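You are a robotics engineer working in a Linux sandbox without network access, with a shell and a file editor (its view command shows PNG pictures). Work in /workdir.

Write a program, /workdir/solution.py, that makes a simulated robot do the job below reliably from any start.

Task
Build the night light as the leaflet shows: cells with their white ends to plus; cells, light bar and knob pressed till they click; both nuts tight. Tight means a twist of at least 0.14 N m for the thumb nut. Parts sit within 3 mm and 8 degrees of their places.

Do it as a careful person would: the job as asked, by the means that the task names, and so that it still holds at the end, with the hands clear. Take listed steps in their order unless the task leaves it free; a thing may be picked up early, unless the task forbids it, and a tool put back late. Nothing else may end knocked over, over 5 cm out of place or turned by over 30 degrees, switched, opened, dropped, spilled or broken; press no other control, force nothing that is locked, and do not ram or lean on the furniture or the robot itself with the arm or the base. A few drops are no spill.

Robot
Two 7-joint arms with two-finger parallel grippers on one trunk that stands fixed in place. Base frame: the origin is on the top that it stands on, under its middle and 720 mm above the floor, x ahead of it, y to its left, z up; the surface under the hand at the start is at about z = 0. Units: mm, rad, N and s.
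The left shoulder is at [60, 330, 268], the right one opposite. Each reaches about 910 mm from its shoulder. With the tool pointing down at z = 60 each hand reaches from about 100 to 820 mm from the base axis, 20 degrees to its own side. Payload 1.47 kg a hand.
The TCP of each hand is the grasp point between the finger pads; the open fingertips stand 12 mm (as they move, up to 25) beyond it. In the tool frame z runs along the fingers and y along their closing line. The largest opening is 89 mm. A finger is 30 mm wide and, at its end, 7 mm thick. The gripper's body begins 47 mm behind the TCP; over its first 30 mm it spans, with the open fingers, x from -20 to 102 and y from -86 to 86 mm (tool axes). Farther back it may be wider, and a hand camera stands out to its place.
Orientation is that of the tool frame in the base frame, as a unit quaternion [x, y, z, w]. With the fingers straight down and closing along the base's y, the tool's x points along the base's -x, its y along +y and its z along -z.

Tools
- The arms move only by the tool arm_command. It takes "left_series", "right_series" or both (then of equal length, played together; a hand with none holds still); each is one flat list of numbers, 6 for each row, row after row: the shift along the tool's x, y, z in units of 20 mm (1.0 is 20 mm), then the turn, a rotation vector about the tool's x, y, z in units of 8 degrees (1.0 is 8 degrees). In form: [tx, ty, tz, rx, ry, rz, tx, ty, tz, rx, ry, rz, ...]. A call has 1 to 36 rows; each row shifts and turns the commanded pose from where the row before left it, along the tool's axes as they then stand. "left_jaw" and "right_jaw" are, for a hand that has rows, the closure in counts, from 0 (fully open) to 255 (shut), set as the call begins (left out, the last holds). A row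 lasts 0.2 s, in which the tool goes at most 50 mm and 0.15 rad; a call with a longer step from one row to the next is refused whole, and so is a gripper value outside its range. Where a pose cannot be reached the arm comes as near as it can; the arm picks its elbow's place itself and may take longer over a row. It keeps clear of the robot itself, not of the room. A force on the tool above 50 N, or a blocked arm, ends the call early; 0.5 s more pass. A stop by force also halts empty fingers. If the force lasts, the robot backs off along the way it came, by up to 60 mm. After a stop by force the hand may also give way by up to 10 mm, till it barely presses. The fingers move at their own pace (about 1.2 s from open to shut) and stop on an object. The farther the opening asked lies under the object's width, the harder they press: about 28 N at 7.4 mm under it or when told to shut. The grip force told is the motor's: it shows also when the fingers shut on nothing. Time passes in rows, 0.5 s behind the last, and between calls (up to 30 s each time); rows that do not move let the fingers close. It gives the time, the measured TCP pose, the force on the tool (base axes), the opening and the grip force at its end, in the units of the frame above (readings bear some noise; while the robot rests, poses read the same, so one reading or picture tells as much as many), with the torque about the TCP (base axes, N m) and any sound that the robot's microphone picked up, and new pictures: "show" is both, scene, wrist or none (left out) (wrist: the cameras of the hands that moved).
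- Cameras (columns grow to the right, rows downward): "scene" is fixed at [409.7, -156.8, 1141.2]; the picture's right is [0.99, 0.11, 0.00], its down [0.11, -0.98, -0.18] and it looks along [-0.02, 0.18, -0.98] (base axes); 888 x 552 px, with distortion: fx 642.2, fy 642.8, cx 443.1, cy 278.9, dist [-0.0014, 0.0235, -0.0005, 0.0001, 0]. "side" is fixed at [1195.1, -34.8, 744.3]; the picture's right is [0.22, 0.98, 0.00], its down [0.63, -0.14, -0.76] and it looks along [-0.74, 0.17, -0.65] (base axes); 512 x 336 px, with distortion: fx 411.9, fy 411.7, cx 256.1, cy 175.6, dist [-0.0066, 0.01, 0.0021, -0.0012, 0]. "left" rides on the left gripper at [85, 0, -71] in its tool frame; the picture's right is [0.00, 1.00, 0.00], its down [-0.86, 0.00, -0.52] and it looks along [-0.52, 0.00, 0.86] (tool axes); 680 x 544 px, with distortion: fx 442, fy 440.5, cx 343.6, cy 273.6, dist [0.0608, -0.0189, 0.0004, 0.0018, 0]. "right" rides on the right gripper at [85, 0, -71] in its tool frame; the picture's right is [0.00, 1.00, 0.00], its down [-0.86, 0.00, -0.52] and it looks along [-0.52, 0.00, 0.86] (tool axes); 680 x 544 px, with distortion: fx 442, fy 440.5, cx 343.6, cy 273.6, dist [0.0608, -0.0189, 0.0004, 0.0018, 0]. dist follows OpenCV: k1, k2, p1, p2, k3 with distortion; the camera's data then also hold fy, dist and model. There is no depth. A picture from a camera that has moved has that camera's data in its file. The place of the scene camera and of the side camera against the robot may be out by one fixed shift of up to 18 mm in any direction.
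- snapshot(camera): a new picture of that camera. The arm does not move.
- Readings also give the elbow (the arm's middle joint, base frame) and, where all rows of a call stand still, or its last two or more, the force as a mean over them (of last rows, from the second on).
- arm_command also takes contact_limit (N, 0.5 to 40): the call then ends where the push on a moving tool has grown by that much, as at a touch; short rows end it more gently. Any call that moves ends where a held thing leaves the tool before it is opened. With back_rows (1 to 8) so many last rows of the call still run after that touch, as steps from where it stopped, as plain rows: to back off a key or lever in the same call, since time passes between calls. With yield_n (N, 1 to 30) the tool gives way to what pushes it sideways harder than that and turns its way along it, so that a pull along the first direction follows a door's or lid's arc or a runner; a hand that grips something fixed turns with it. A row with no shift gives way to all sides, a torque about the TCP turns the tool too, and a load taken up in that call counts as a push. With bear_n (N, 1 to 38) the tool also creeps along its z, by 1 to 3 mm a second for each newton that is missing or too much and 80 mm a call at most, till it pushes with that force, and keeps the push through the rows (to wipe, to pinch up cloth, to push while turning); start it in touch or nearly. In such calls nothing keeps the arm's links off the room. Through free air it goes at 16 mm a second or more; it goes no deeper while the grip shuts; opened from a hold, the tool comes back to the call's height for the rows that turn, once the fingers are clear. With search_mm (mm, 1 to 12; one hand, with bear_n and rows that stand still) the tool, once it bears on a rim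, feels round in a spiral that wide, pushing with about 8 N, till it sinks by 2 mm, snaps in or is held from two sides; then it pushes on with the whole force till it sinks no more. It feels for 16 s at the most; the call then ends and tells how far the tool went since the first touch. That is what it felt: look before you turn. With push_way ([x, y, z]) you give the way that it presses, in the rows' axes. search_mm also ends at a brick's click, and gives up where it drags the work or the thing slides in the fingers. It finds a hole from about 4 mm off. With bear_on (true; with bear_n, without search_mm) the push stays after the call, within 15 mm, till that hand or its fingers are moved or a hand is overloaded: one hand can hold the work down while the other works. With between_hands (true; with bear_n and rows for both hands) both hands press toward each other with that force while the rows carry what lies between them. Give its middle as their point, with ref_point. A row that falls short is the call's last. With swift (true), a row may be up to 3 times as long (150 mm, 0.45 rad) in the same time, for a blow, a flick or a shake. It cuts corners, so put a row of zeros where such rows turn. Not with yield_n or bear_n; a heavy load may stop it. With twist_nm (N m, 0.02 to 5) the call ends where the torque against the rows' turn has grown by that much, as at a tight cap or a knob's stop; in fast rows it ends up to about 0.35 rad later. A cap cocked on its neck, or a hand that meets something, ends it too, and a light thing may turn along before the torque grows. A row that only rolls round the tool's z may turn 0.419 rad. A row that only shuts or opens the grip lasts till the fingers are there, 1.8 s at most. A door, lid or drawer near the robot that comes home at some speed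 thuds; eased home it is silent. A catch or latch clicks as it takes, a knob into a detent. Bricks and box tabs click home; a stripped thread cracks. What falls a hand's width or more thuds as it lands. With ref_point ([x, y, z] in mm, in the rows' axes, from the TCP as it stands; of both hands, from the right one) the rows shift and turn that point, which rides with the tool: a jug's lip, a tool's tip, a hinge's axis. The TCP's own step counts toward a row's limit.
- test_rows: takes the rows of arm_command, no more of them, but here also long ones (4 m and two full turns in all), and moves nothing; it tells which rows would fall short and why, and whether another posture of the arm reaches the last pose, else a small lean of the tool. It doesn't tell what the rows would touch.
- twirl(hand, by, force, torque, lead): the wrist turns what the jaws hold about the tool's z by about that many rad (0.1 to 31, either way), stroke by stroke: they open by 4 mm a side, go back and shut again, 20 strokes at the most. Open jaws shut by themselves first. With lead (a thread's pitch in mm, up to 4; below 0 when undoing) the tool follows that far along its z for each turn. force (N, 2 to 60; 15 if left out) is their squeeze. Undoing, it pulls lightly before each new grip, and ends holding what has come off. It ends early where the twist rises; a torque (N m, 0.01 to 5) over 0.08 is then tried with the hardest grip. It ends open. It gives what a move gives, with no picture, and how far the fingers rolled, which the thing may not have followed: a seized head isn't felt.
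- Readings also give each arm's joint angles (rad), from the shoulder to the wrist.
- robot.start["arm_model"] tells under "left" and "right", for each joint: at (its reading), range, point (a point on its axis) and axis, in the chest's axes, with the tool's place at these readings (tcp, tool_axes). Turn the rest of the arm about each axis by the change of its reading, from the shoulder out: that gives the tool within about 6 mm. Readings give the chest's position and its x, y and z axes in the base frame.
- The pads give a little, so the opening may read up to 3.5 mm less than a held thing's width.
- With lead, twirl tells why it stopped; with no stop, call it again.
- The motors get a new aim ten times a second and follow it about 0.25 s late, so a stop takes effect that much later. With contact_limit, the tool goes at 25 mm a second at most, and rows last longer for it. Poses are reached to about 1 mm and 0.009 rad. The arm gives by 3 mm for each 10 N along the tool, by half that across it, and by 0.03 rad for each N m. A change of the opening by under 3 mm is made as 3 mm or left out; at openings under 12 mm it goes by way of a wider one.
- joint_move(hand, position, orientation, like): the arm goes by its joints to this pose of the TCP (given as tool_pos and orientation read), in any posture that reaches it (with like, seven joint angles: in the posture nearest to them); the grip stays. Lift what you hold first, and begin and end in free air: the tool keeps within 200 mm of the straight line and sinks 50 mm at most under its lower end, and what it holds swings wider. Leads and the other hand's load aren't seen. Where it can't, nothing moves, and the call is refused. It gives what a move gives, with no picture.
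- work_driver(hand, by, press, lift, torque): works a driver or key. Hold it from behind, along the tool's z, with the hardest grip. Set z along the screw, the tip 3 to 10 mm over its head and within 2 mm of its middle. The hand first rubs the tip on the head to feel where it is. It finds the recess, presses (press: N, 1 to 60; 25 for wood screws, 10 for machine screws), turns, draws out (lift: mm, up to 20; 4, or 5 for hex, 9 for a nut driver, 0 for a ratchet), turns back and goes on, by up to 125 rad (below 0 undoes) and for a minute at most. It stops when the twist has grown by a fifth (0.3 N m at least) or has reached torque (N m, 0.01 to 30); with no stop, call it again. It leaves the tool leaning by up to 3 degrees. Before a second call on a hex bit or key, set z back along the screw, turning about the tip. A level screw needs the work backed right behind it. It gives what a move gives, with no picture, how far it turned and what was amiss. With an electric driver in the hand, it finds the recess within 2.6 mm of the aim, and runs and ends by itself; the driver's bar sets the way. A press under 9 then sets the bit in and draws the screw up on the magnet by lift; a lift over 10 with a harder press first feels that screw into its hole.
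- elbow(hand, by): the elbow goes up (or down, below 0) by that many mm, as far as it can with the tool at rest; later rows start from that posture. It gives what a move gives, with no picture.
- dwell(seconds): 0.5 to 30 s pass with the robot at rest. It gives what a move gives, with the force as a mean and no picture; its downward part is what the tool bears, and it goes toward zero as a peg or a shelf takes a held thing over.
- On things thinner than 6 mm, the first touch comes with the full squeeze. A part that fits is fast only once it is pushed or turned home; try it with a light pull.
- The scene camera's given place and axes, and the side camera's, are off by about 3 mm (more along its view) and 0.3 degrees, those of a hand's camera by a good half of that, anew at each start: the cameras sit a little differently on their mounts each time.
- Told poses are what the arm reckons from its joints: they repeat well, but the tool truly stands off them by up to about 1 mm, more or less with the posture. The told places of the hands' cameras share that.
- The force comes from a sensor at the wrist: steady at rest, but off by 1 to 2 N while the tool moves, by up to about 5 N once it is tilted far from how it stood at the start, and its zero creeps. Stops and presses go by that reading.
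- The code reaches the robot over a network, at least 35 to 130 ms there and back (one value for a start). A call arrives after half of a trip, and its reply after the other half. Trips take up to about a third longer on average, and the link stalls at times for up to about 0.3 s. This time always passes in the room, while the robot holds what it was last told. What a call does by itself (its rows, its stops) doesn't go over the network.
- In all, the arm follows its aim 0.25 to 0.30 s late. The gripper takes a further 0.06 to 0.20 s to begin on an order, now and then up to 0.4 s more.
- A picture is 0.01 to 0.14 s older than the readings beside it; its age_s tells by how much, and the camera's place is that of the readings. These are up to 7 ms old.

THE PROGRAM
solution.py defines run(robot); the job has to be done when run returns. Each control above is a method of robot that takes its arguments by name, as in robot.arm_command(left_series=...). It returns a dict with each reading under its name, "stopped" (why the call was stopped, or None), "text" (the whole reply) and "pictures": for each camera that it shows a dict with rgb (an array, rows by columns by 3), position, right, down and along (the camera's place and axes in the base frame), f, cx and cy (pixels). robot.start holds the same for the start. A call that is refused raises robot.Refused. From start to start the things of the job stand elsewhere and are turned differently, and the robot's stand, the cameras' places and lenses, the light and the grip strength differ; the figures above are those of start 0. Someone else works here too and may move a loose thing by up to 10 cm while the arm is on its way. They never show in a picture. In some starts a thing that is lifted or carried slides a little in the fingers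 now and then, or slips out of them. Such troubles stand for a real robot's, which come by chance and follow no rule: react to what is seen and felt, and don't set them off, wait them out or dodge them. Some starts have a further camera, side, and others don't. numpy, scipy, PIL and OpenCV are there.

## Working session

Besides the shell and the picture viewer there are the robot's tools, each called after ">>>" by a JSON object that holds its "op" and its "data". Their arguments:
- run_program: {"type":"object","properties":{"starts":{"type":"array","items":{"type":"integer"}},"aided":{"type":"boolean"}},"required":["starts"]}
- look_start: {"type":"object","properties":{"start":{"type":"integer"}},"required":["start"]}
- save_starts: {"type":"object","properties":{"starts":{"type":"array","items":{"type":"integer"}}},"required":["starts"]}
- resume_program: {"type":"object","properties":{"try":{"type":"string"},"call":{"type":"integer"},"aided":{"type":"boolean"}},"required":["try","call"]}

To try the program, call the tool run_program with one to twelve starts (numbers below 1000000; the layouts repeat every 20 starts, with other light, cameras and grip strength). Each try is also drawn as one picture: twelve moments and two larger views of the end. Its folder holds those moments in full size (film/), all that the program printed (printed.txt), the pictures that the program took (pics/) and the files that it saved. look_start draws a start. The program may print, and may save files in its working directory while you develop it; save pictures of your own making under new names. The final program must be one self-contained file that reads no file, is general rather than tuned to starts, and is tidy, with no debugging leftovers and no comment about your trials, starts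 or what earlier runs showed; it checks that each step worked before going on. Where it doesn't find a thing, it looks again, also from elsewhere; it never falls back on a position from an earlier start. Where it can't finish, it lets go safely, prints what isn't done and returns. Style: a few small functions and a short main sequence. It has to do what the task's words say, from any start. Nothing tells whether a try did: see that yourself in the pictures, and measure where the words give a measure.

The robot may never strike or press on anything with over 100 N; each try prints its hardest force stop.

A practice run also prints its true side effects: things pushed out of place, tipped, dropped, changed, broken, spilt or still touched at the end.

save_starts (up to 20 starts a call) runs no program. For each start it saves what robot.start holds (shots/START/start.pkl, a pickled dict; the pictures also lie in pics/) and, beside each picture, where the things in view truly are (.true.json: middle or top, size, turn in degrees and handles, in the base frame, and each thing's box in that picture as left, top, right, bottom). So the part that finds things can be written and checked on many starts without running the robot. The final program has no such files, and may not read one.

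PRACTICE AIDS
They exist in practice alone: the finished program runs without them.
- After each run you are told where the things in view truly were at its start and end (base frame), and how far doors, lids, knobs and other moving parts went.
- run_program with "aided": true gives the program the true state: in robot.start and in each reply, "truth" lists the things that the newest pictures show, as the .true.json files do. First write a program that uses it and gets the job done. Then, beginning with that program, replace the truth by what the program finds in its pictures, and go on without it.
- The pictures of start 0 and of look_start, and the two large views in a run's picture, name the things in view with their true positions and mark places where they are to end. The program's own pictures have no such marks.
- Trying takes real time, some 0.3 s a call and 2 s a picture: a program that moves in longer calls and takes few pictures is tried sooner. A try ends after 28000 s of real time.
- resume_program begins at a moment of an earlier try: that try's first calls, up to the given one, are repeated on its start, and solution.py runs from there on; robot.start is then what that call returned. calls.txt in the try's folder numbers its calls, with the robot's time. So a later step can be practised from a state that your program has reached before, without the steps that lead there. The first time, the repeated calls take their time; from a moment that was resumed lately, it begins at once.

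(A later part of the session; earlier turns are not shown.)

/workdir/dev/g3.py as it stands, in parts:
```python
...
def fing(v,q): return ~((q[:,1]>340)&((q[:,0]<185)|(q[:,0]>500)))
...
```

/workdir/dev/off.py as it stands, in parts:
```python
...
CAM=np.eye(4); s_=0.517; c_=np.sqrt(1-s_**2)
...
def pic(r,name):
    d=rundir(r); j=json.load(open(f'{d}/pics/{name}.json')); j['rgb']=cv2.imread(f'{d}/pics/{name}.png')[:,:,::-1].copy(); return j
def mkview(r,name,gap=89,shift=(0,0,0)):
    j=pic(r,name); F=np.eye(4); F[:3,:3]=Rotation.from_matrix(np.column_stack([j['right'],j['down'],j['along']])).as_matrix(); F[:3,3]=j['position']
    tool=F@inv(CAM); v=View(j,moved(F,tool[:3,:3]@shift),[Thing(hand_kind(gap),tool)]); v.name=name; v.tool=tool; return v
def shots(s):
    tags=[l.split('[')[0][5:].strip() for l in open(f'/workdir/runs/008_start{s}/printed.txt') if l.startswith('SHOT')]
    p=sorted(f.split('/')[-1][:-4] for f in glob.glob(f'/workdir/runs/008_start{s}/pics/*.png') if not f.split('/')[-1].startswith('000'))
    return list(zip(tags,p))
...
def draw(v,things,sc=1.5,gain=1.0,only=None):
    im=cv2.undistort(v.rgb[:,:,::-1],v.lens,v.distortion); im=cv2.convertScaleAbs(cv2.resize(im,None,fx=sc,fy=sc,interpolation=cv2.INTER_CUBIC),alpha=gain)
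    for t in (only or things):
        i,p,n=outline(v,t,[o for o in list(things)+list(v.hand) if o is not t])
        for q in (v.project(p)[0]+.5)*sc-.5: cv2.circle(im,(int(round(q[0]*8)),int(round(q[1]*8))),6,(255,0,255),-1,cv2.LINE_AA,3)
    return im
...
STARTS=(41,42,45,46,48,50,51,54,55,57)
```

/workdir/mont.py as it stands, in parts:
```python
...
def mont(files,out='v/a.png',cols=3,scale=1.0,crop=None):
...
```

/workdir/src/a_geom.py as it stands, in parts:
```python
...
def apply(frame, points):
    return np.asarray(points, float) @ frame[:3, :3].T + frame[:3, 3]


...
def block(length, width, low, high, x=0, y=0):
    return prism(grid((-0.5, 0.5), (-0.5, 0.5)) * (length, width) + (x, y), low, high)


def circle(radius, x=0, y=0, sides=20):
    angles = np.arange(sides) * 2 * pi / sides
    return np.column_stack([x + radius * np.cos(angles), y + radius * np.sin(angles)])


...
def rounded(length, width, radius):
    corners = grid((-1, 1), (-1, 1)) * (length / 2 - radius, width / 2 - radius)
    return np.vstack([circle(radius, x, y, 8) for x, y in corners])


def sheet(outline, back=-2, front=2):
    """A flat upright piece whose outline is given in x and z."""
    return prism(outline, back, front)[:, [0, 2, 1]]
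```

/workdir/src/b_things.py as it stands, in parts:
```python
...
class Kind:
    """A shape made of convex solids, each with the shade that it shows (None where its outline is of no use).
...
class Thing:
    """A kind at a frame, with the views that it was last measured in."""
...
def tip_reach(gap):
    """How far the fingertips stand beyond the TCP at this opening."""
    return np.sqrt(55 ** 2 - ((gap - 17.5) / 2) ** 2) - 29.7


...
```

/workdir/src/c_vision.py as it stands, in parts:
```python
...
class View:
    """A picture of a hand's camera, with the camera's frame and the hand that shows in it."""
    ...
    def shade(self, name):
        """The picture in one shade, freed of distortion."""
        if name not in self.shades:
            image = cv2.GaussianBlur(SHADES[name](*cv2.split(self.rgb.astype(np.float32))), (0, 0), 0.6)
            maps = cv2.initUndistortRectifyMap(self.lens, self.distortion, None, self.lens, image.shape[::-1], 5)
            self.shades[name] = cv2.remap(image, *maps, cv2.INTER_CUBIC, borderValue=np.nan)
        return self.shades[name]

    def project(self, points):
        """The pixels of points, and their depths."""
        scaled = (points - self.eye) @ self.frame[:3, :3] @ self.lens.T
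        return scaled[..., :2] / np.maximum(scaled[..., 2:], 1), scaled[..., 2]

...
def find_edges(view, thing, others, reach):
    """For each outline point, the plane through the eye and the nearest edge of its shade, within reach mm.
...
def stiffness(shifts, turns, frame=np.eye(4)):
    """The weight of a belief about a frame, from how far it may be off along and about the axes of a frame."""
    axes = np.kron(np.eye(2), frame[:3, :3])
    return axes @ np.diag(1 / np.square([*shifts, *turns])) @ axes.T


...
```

View /workdir/v/a.png

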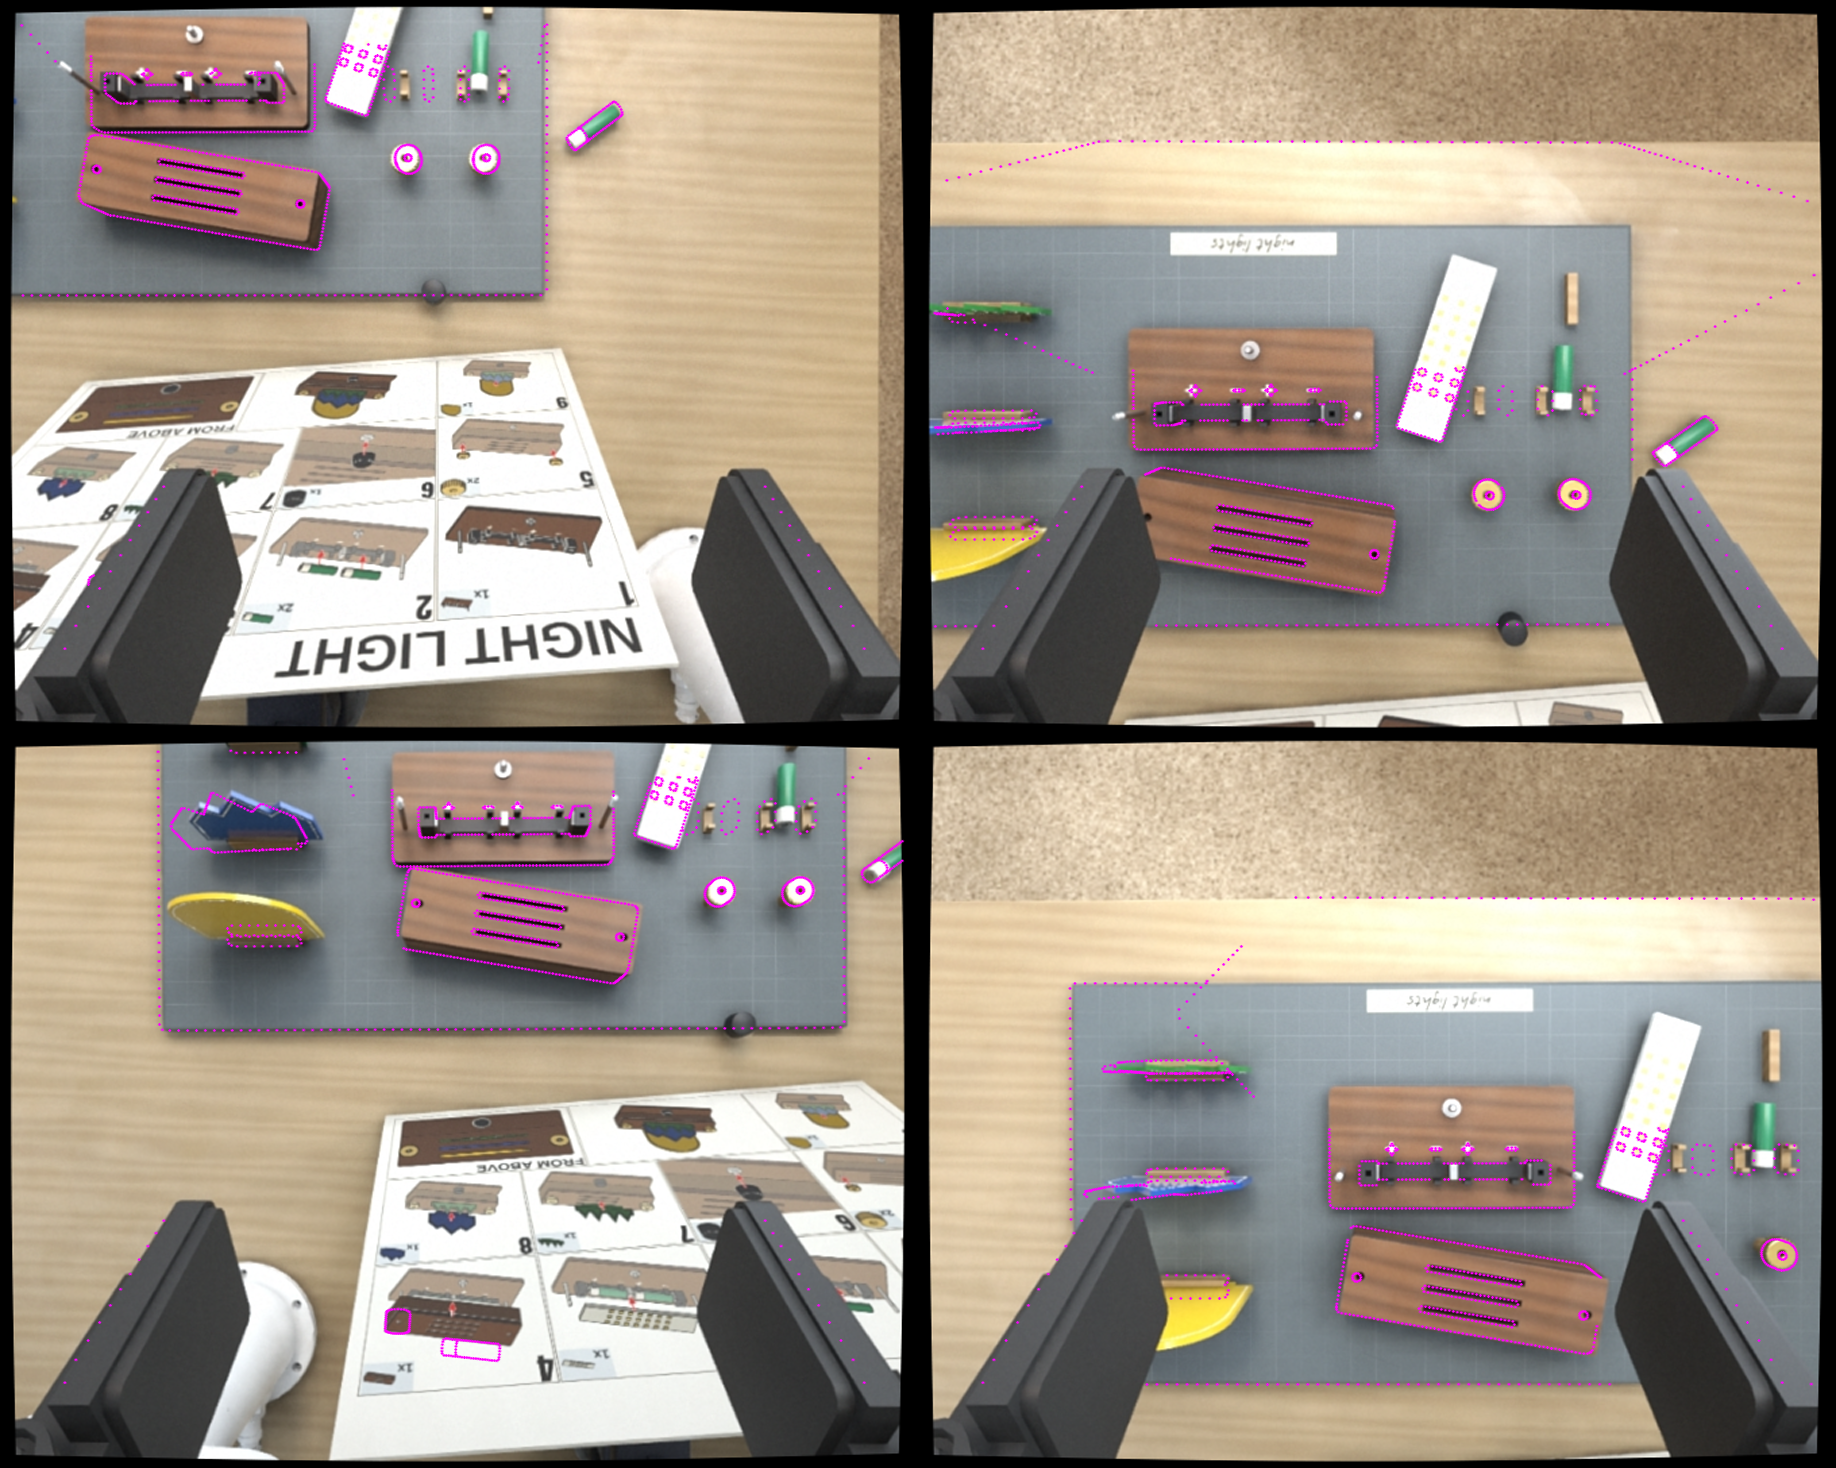

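```bash
cd /workdir; cat > dev/t2.py <<'E'
from off import *
def wire(v,t,sc,gain,box):
    im=cv2.undistort(v.rgb[:,:,::-1],v.lens,v.distortion); im=(255*(im/255.)**gain).astype(np.uint8); im=cv2.resize(im,None,fx=sc,fy=sc,interpolation=cv2.INTER_CUBIC)
    p,d=v.project(apply(t.frame,t.kind.points))
    for q,s in zip((p[d>10]+.5)*sc-.5,t.kind.point_shades[d>10]): cv2.circle(im,(int(round(q[0])),int(round(q[1]))),1,(255,0,255) if s=='dark' else (0,255,0),-1)
    return im[int(box[1]*sc):int(box[3]*sc),int(box[0]*sc):int(box[2]*sc)]
if __name__=='__main__':
    v=mkview('008_start41','017_left'); v2=mkview('008_start45','010_right')
    mont([wire(w,w.hand[0],4,0.5,b) for w in (v,v2) for b in ((0,330,220,544),(460,330,680,544))],cols=2)
E
python dev/t2.py
```

```text
(no output)
```

View /workdir/v/a.png

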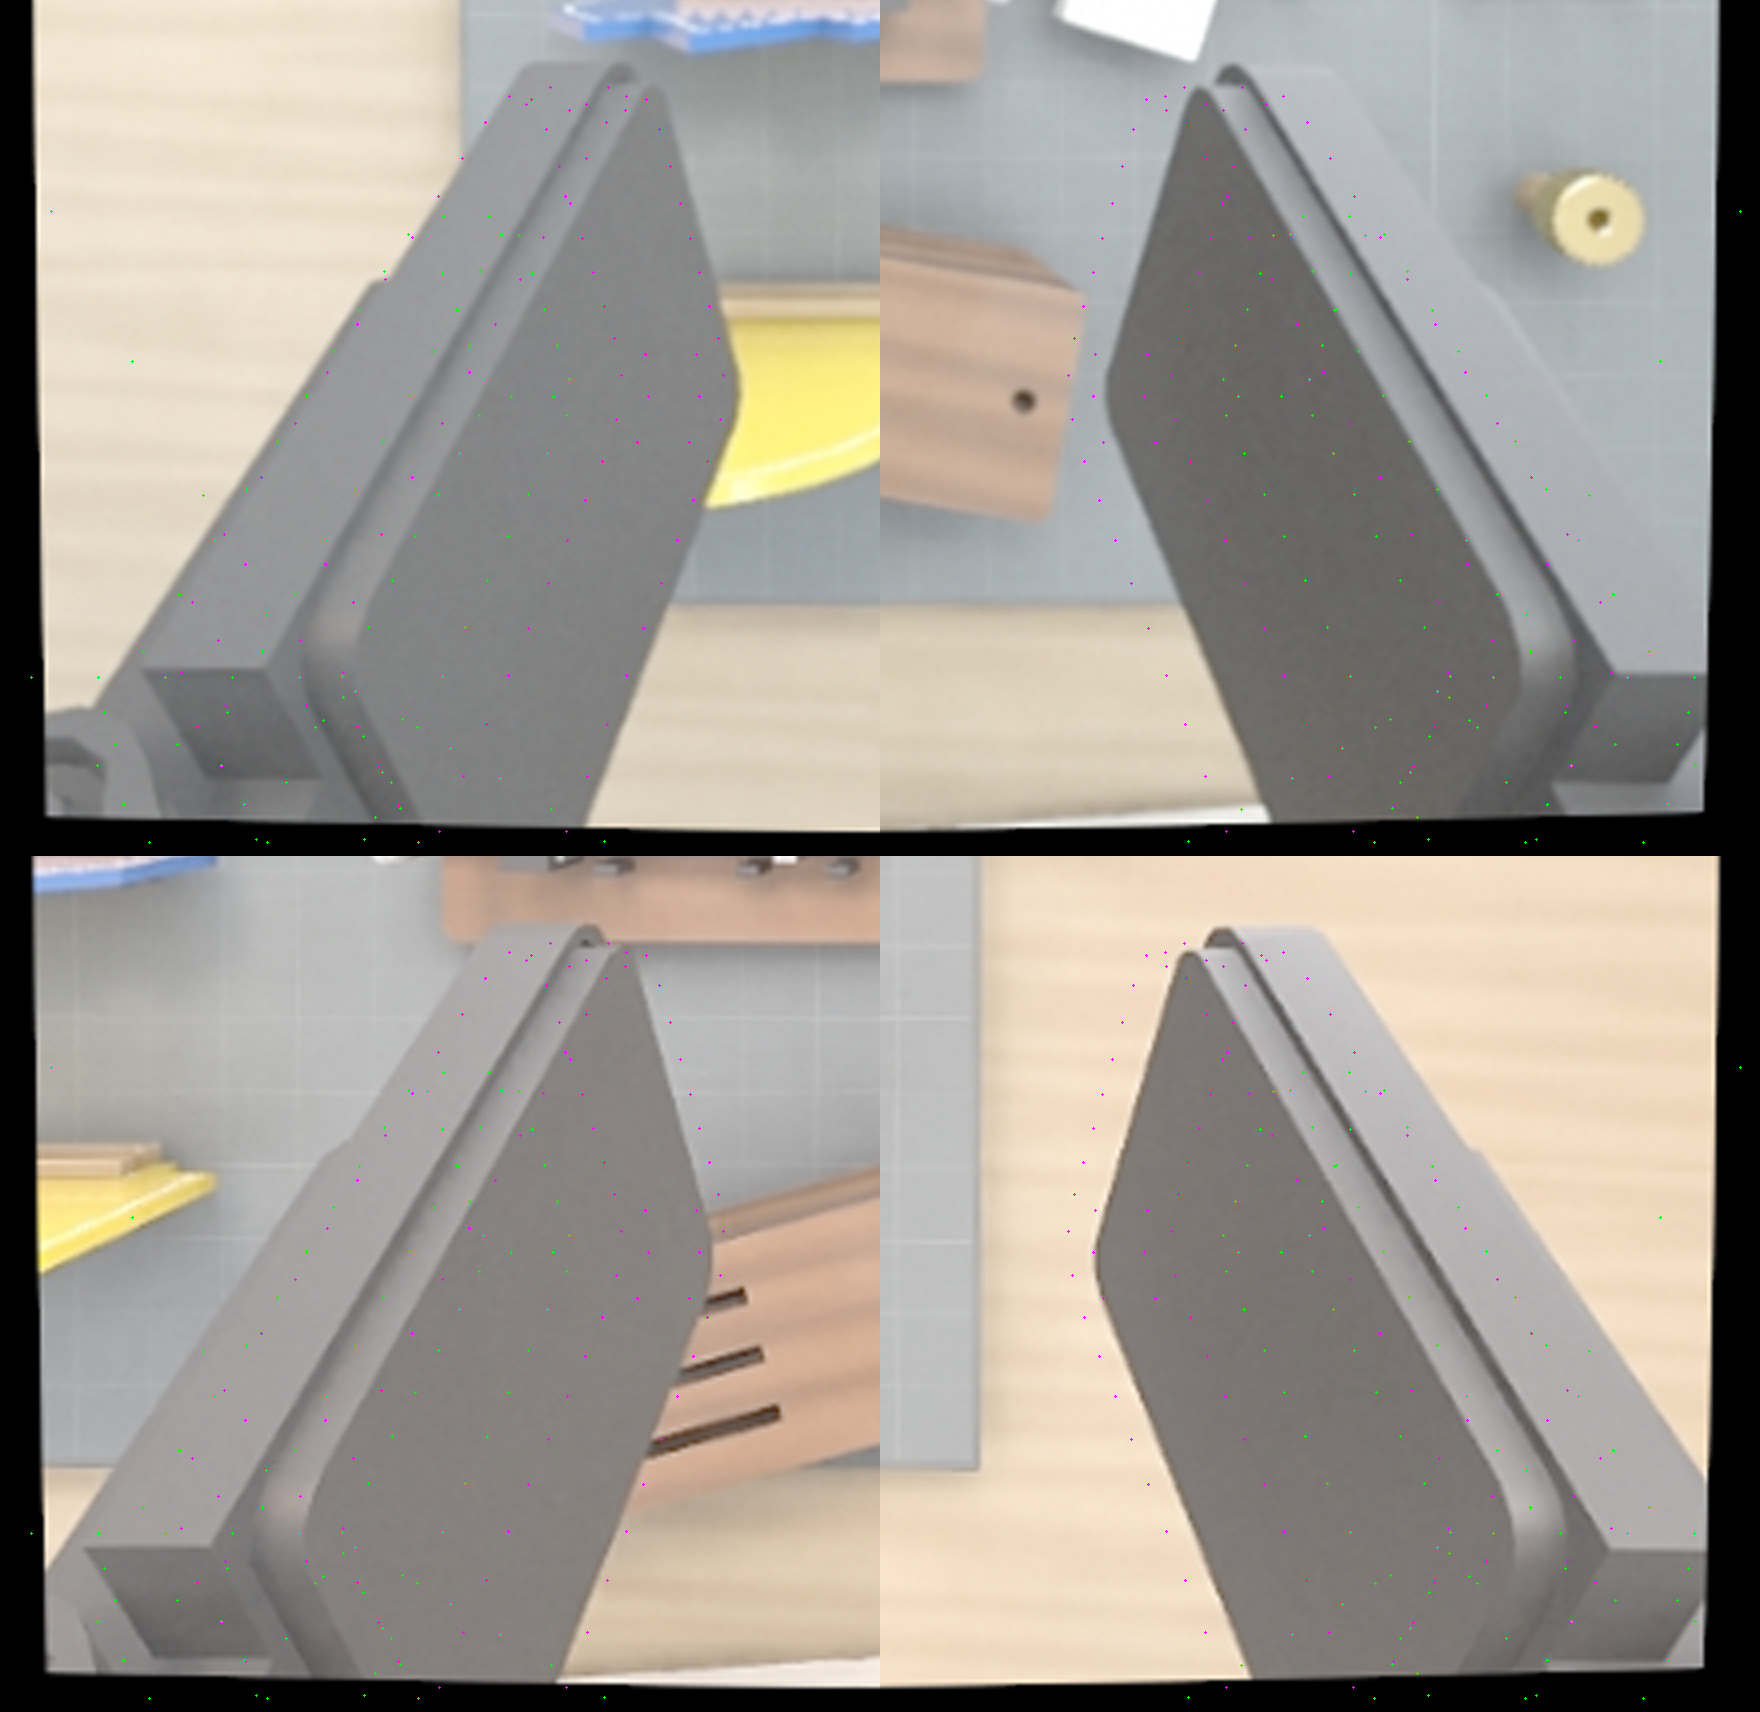

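```bash
cd /workdir; cat > dev/t3.py <<'E'
from off import *
import pickle
def fingers(p,gap=88.9):
    tip,half=tip_reach(gap),gap/2+p['dh']
    f=[("dark",sheet(rounded(p['wp'],34,p['rp'])+(p['x'],tip+p['zp']-17),half,half+2)),
       ("dark",sheet(rounded(p['w'],38,p['r'])+(p['x'],tip+p['z']-19),half+p['t0'],half+p['t'])),
       (None,block(17,6,tip-38,tip-5,0,half+10))]
    return Kind('hand',[(s,c*(1,side,1)) for s,c in f for side in (-1,1)],1.5)
vs=[]
for s in range(40):
    for c in ('left','right'):
        j=pickle.load(open(f'/workdir/shots/{s}/start.pkl','rb'))['pictures'][c]
        v=View(j,CAM.copy(),[]); v.shade('dark'); v.rgb=v.rgb[:,:,:1]; vs.append(v)
p=dict(dh=0,wp=28,rp=2.5,zp=-1,w=30,r=2,z=0,t=7,t0=2,x=0)
def allfit(p,Fs,reaches):
    K=fingers(p); out=[fit(K,F,stiffness((3,3,3),(1e-5,)*3),[v],[],reaches) for v,F in zip(vs,Fs)]
    return [o[0] for o in out],np.array([o[1] for o in out])
Fs,S=allfit(p,[np.eye(4)]*80,(4,3,2,1,.6))
def cost(p):
    K=fingers(p); c=0;n=0
    for v,F in zip(vs[:40],Fs):
        e=find_edges(v,Thing(K,F),[],0.8); m=(apply(F,e[:,:3])*e[:,3:6]).sum(1)+e[:,6]
        c+=(e[:,7]*np.log1p((m/0.15)**2)).sum(); n+=e[:,7].sum()
    return c/n
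for it in range(6):
    T=np.array([F[:3,3] for F in Fs]); print(it,'mean',T.mean(0).round(2),'med',np.median(T,0).round(2),'std',T.std(0).round(2),'supp',np.percentile(S,[0,10,50]).round(2),round(cost(p),3),{k:round(v,2) for k,v in p.items()})
    for k in ('wp','zp','w','z','t','rp','r','t0'):
        d=(0.4 if it<3 else 0.2)*(2 if k in('wp','w','r','rp') else 1)
        c=[cost({**p,k:p[k]+a*d}) for a in (-1,0,1)]
        den=c[0]-2*c[1]+c[2]; p[k]+=d*(np.clip((c[0]-c[2])/(2*den),-1.5,1.5) if den>0 else np.argmin(c)-1)
    Fs,S=allfit(p,Fs,(1,.6))
pickle.dump((p,Fs,S),open('/workdir/dev/fing.pkl','wb'))
E
time python dev/t3.py
```

```text
0 mean [ 0.64 -0.08 -0.18] med [ 0.62  0.02 -0.38] std [1.39 1.07 1.8 ] supp [0.13 0.23 0.37] 0.852 {'dh': 0, 'wp': 28, 'rp': 2.5, 'zp': -1, 'w': 30, 'r': 2, 'z': 0, 't': 7, 't0': 2, 'x': 0}
1 mean [ 0.7  -0.07 -0.14] med [ 0.68 -0.01 -0.4 ] std [1.43 1.08 1.84] supp [0.17 0.24 0.44] 0.61 {'dh': 0, 'wp': np.float64(29.2), 'rp': np.float64(1.57), 'zp': np.float64(-1.0), 'w': np.float64(29.9), 'r': np.float64(1.97), 'z': np.float64(-0.6), 't': np.float64(7.0), 't0': np.float64(1.6), 'x': 0}
2 mean [ 0.78 -0.06 -0.13] med [ 0.73 -0.03 -0.38] std [1.43 1.08 1.83] supp [0.17 0.25 0.47] 0.443 {'dh': 0, 'wp': np.float64(30.4), 'rp': np.float64(2.77), 'zp': np.float64(-1.0), 'w': np.float64(29.89), 'r': np.float64(2.01), 'z': np.float64(-0.6), 't': np.float64(6.98), 't0': np.float64(1.58), 'x': 0}
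3 mean [ 0.85 -0.06 -0.14] med [ 0.78 -0.03 -0.36] std [1.44 1.08 1.83] supp [0.17 0.25 0.48] 0.408 {'dh': 0, 'wp': np.float64(30.7), 'rp': np.float64(2.77), 'zp': np.float64(-0.99), 'w': np.float64(29.85), 'r': np.float64(2.06), 'z': np.float64(-0.61), 't': np.float64(6.95), 't0': np.float64(1.58), 'x': 0}
4 mean [ 0.88 -0.06 -0.15] med [ 0.82 -0.03 -0.37] std [1.44 1.07 1.83] supp [0.17 0.25 0.48] 0.409 {'dh': 0, 'wp': np.float64(30.82), 'rp': np.float64(2.8), 'zp': np.float64(-0.98), 'w': np.float64(29.85), 'r': np.float64(2.1), 'z': np.float64(-0.6), 't': np.float64(6.95), 't0': np.float64(1.57), 'x': 0}
5 mean [ 0.91 -0.06 -0.14] med [ 0.84 -0.04 -0.37] std [1.44 1.08 1.84] supp [0.18 0.26 0.49] 0.403 {'dh': 0, 'wp': np.float64(30.9), 'rp': np.float64(2.83), 'zp': np.float64(-0.97), 'w': np.float64(29.82), 'r': np.float64(2.14), 'z': np.float64(-0.59), 't': np.float64(6.94), 't0': np.float64(1.55), 'x': 0}
real	0m11.307s
user	0m11.179s
sys	0m0.503s
```

```bash
cd /workdir; cat > dev/t4.py <<'E'
from off import *
import pickle
exec(open('/workdir/dev/t3.py').read().split('vs=[]')[0])
p,Fs,S=pickle.load(open('/workdir/dev/fing.pkl','rb')); K=fingers(p); print(np.sort(S).round(2)); ims=[]
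o=np.argsort(S)
for i in (o[3],o[20],o[60]):
    j=pickle.load(open(f'/workdir/shots/{i//2}/start.pkl','rb'))['pictures'][('left','right')[i%2]]
    v=View(j,CAM.copy(),[]); im=draw(v,[Thing(K,Fs[i])],2.6,1.6); print(i,S[i],Fs[i][:3,3])
    ims.append(im[int(330*2.6):])
mont(ims,cols=1)
E
python dev/t4.py
```

```text
[0.18 0.19 0.2  0.22 0.22 0.23 0.24 0.25 0.26 0.27 0.28 0.28 0.28 0.31
 0.32 0.33 0.37 0.38 0.38 0.39 0.41 0.41 0.41 0.41 0.41 0.41 0.42 0.42
 0.43 0.43 0.43 0.44 0.44 0.45 0.46 0.47 0.47 0.47 0.47 0.47 0.48 0.48
 0.49 0.49 0.5  0.5  0.5  0.5  0.51 0.51 0.51 0.51 0.52 0.52 0.52 0.53
 0.53 0.53 0.55 0.55 0.55 0.57 0.57 0.58 0.59 0.59 0.59 0.6  0.61 0.61
 0.61 0.61 0.62 0.63 0.64 0.64 0.64 0.65 0.65 0.65]
7 0.2202155033333613 [-0.43519849  0.72146569  3.07432095]
63 0.4098841262462723 [ 1.03004212 -1.19855007 -1.14003636]
70 0.5534957763954839 [ 0.86439741  1.00306454 -0.08673338]
```

View /workdir/v/a.png

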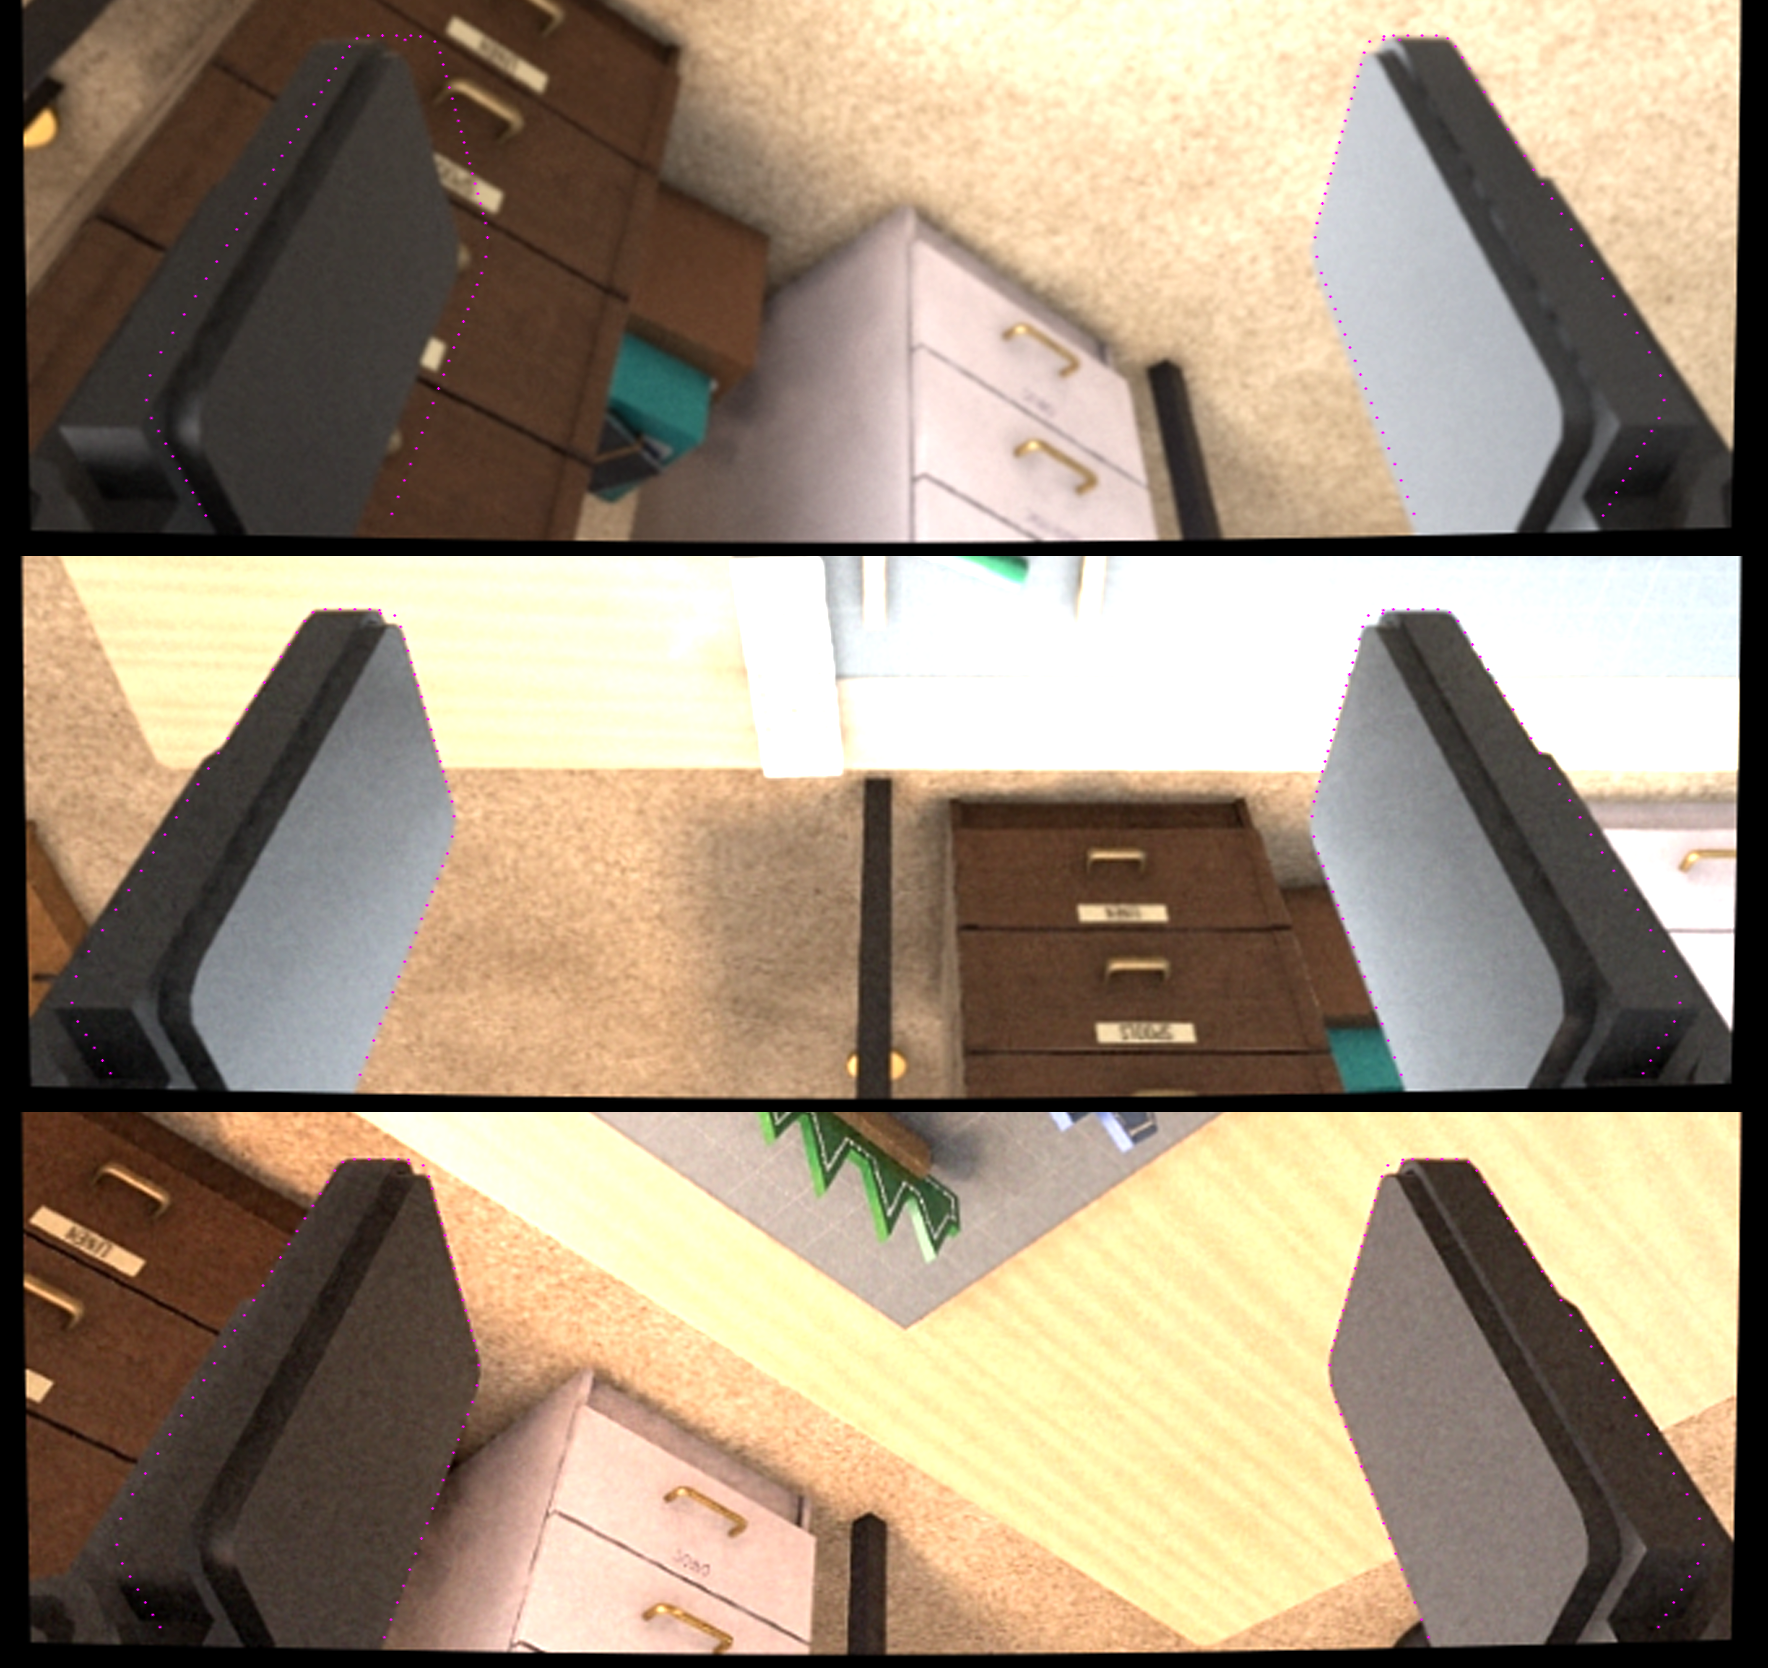

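```bash
cd /workdir; cat > dev/t3.py <<'E'
from off import *
import pickle
from scipy.optimize import minimize
def fingers(p,gap=88.9):
    tip,half=tip_reach(gap),gap/2+p['dh']
    f=[("dark",sheet(rounded(p['wp'],34,p['rp'])+(0,tip+p['zp']-17),half,half+2)),
       ("dark",sheet(rounded(p['w'],44,p['r'])+(0,tip+p['z']-22),half+p['t0'],half+p['t'])),
       ("dark",block(p['wr'],6,tip-60,tip+p['zr'],0,half+p['tr']-3))]
    return Kind('hand',[(s,c*(1,side,1)) for s,c in f for side in (-1,1)],1.5)
#MAIN
cams=[]
for s in STARTS:
    n=[p for t,p in shots(s)[:6]]
    for g in (n[:3],n[3:]): cams.append([View(pic(f'008_start{s}',k),CAM.copy(),[]) for k in g])
p=dict(dh=0,wp=28,rp=2.5,zp=-1,w=30,r=2,z=0,t=7,t0=2,wr=16,zr=-5,tr=12.5)
def allfit(p,Fs,reaches):
    K=fingers(p); out=[fit(K,F,stiffness((3,3,3),(.003,)*3,),v,[],reaches) for v,F in zip(cams,Fs)]
    return [o[0] for o in out],np.array([o[1] for o in out])
Fs,S=allfit(p,[np.eye(4)]*20,(4,3,2,1,.6))
def cost(p):
    K=fingers(p); c=0;n=0
    for vs,F in zip(cams,Fs):
        e=find_edges(vs[1],Thing(K,F),[],0.8); m=(apply(F,e[:,:3])*e[:,3:6]).sum(1)+e[:,6]; N=e[:,3:6]
        for _ in range(2):
            w=e[:,7]/(1+(m/.3)**2); m=m-N@np.linalg.solve(N.T*w@N+1e-3*np.eye(3),N.T@(w*m))
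        c+=(e[:,7]*np.log1p((m/0.15)**2)+(1-e[:,7])*.5).sum(); n+=len(e)
    return c/n
keys=['wp','zp','z','t','rp','r','t0','wr','zr','tr','dh']
for it in range(4):
    T=np.array([F[:3,3] for F in Fs]); print(it,'mean',T.mean(0).round(2),'std',T.std(0).round(2),'supp',np.percentile(S,[0,10,50]).round(2),round(cost(p),3),{k:round(float(v),2) for k,v in p.items()},flush=True)
    if it==3: break
    x0=np.array([p[k] for k in keys],float)
    r=minimize(lambda x:cost({**p,**dict(zip(keys,x))}),x0,method='Nelder-Mead',options=dict(maxfev=300,initial_simplex=np.vstack([x0,x0+np.eye(len(keys))*0.7])))
    p.update(zip(keys,r.x)); Fs,S=allfit(p,Fs,(1,.6))
pickle.dump((p,Fs,S),open('/workdir/dev/fing.pkl','wb'))
K=fingers(p); o=np.argsort(S)
mont([draw(cams[i][1],[Thing(K,Fs[i])],2.6,1.6)[int(330*2.6):] for i in (o[0],o[10],o[18])],cols=1)
E
time python dev/t3.py
```

```text
0 mean [1.44 0.32 0.63] std [1.46 0.71 2.12] supp [0.3  0.35 0.4 ] 0.808 {'dh': 0.0, 'wp': 28.0, 'rp': 2.5, 'zp': -1.0, 'w': 30.0, 'r': 2.0, 'z': 0.0, 't': 7.0, 't0': 2.0, 'wr': 16.0, 'zr': -5.0, 'tr': 12.5}
1 mean [0.96 0.31 0.97] std [1.38 0.74 2.2 ] supp [0.35 0.4  0.44] 0.746 {'dh': 0.22, 'wp': 27.8, 'rp': 2.49, 'zp': -0.88, 'w': 30.0, 'r': 1.67, 'z': 0.35, 't': 7.37, 't0': 1.56, 'wr': 15.87, 'zr': -4.68, 'tr': 12.66}
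2 mean [0.43 0.31 1.29] std [1.34 0.73 2.2 ] supp [0.35 0.35 0.39] 0.687 {'dh': 0.52, 'wp': 27.87, 'rp': 2.57, 'zp': -0.65, 'w': 30.0, 'r': 1.54, 'z': 0.49, 't': 7.44, 't0': 1.8, 'wr': 15.83, 'zr': -4.56, 'tr': 11.81}
3 mean [-0.15  0.31  1.53] std [1.36 0.74 2.21] supp [0.35 0.36 0.39] 0.638 {'dh': 0.78, 'wp': 27.09, 'rp': 2.8, 'zp': -0.39, 'w': 30.0, 'r': 1.43, 'z': 0.58, 't': 7.62, 't0': 2.04, 'wr': 16.03, 'zr': -4.25, 'tr': 11.34}
real	0m41.968s
user	0m41.741s
sys	0m0.300s
```

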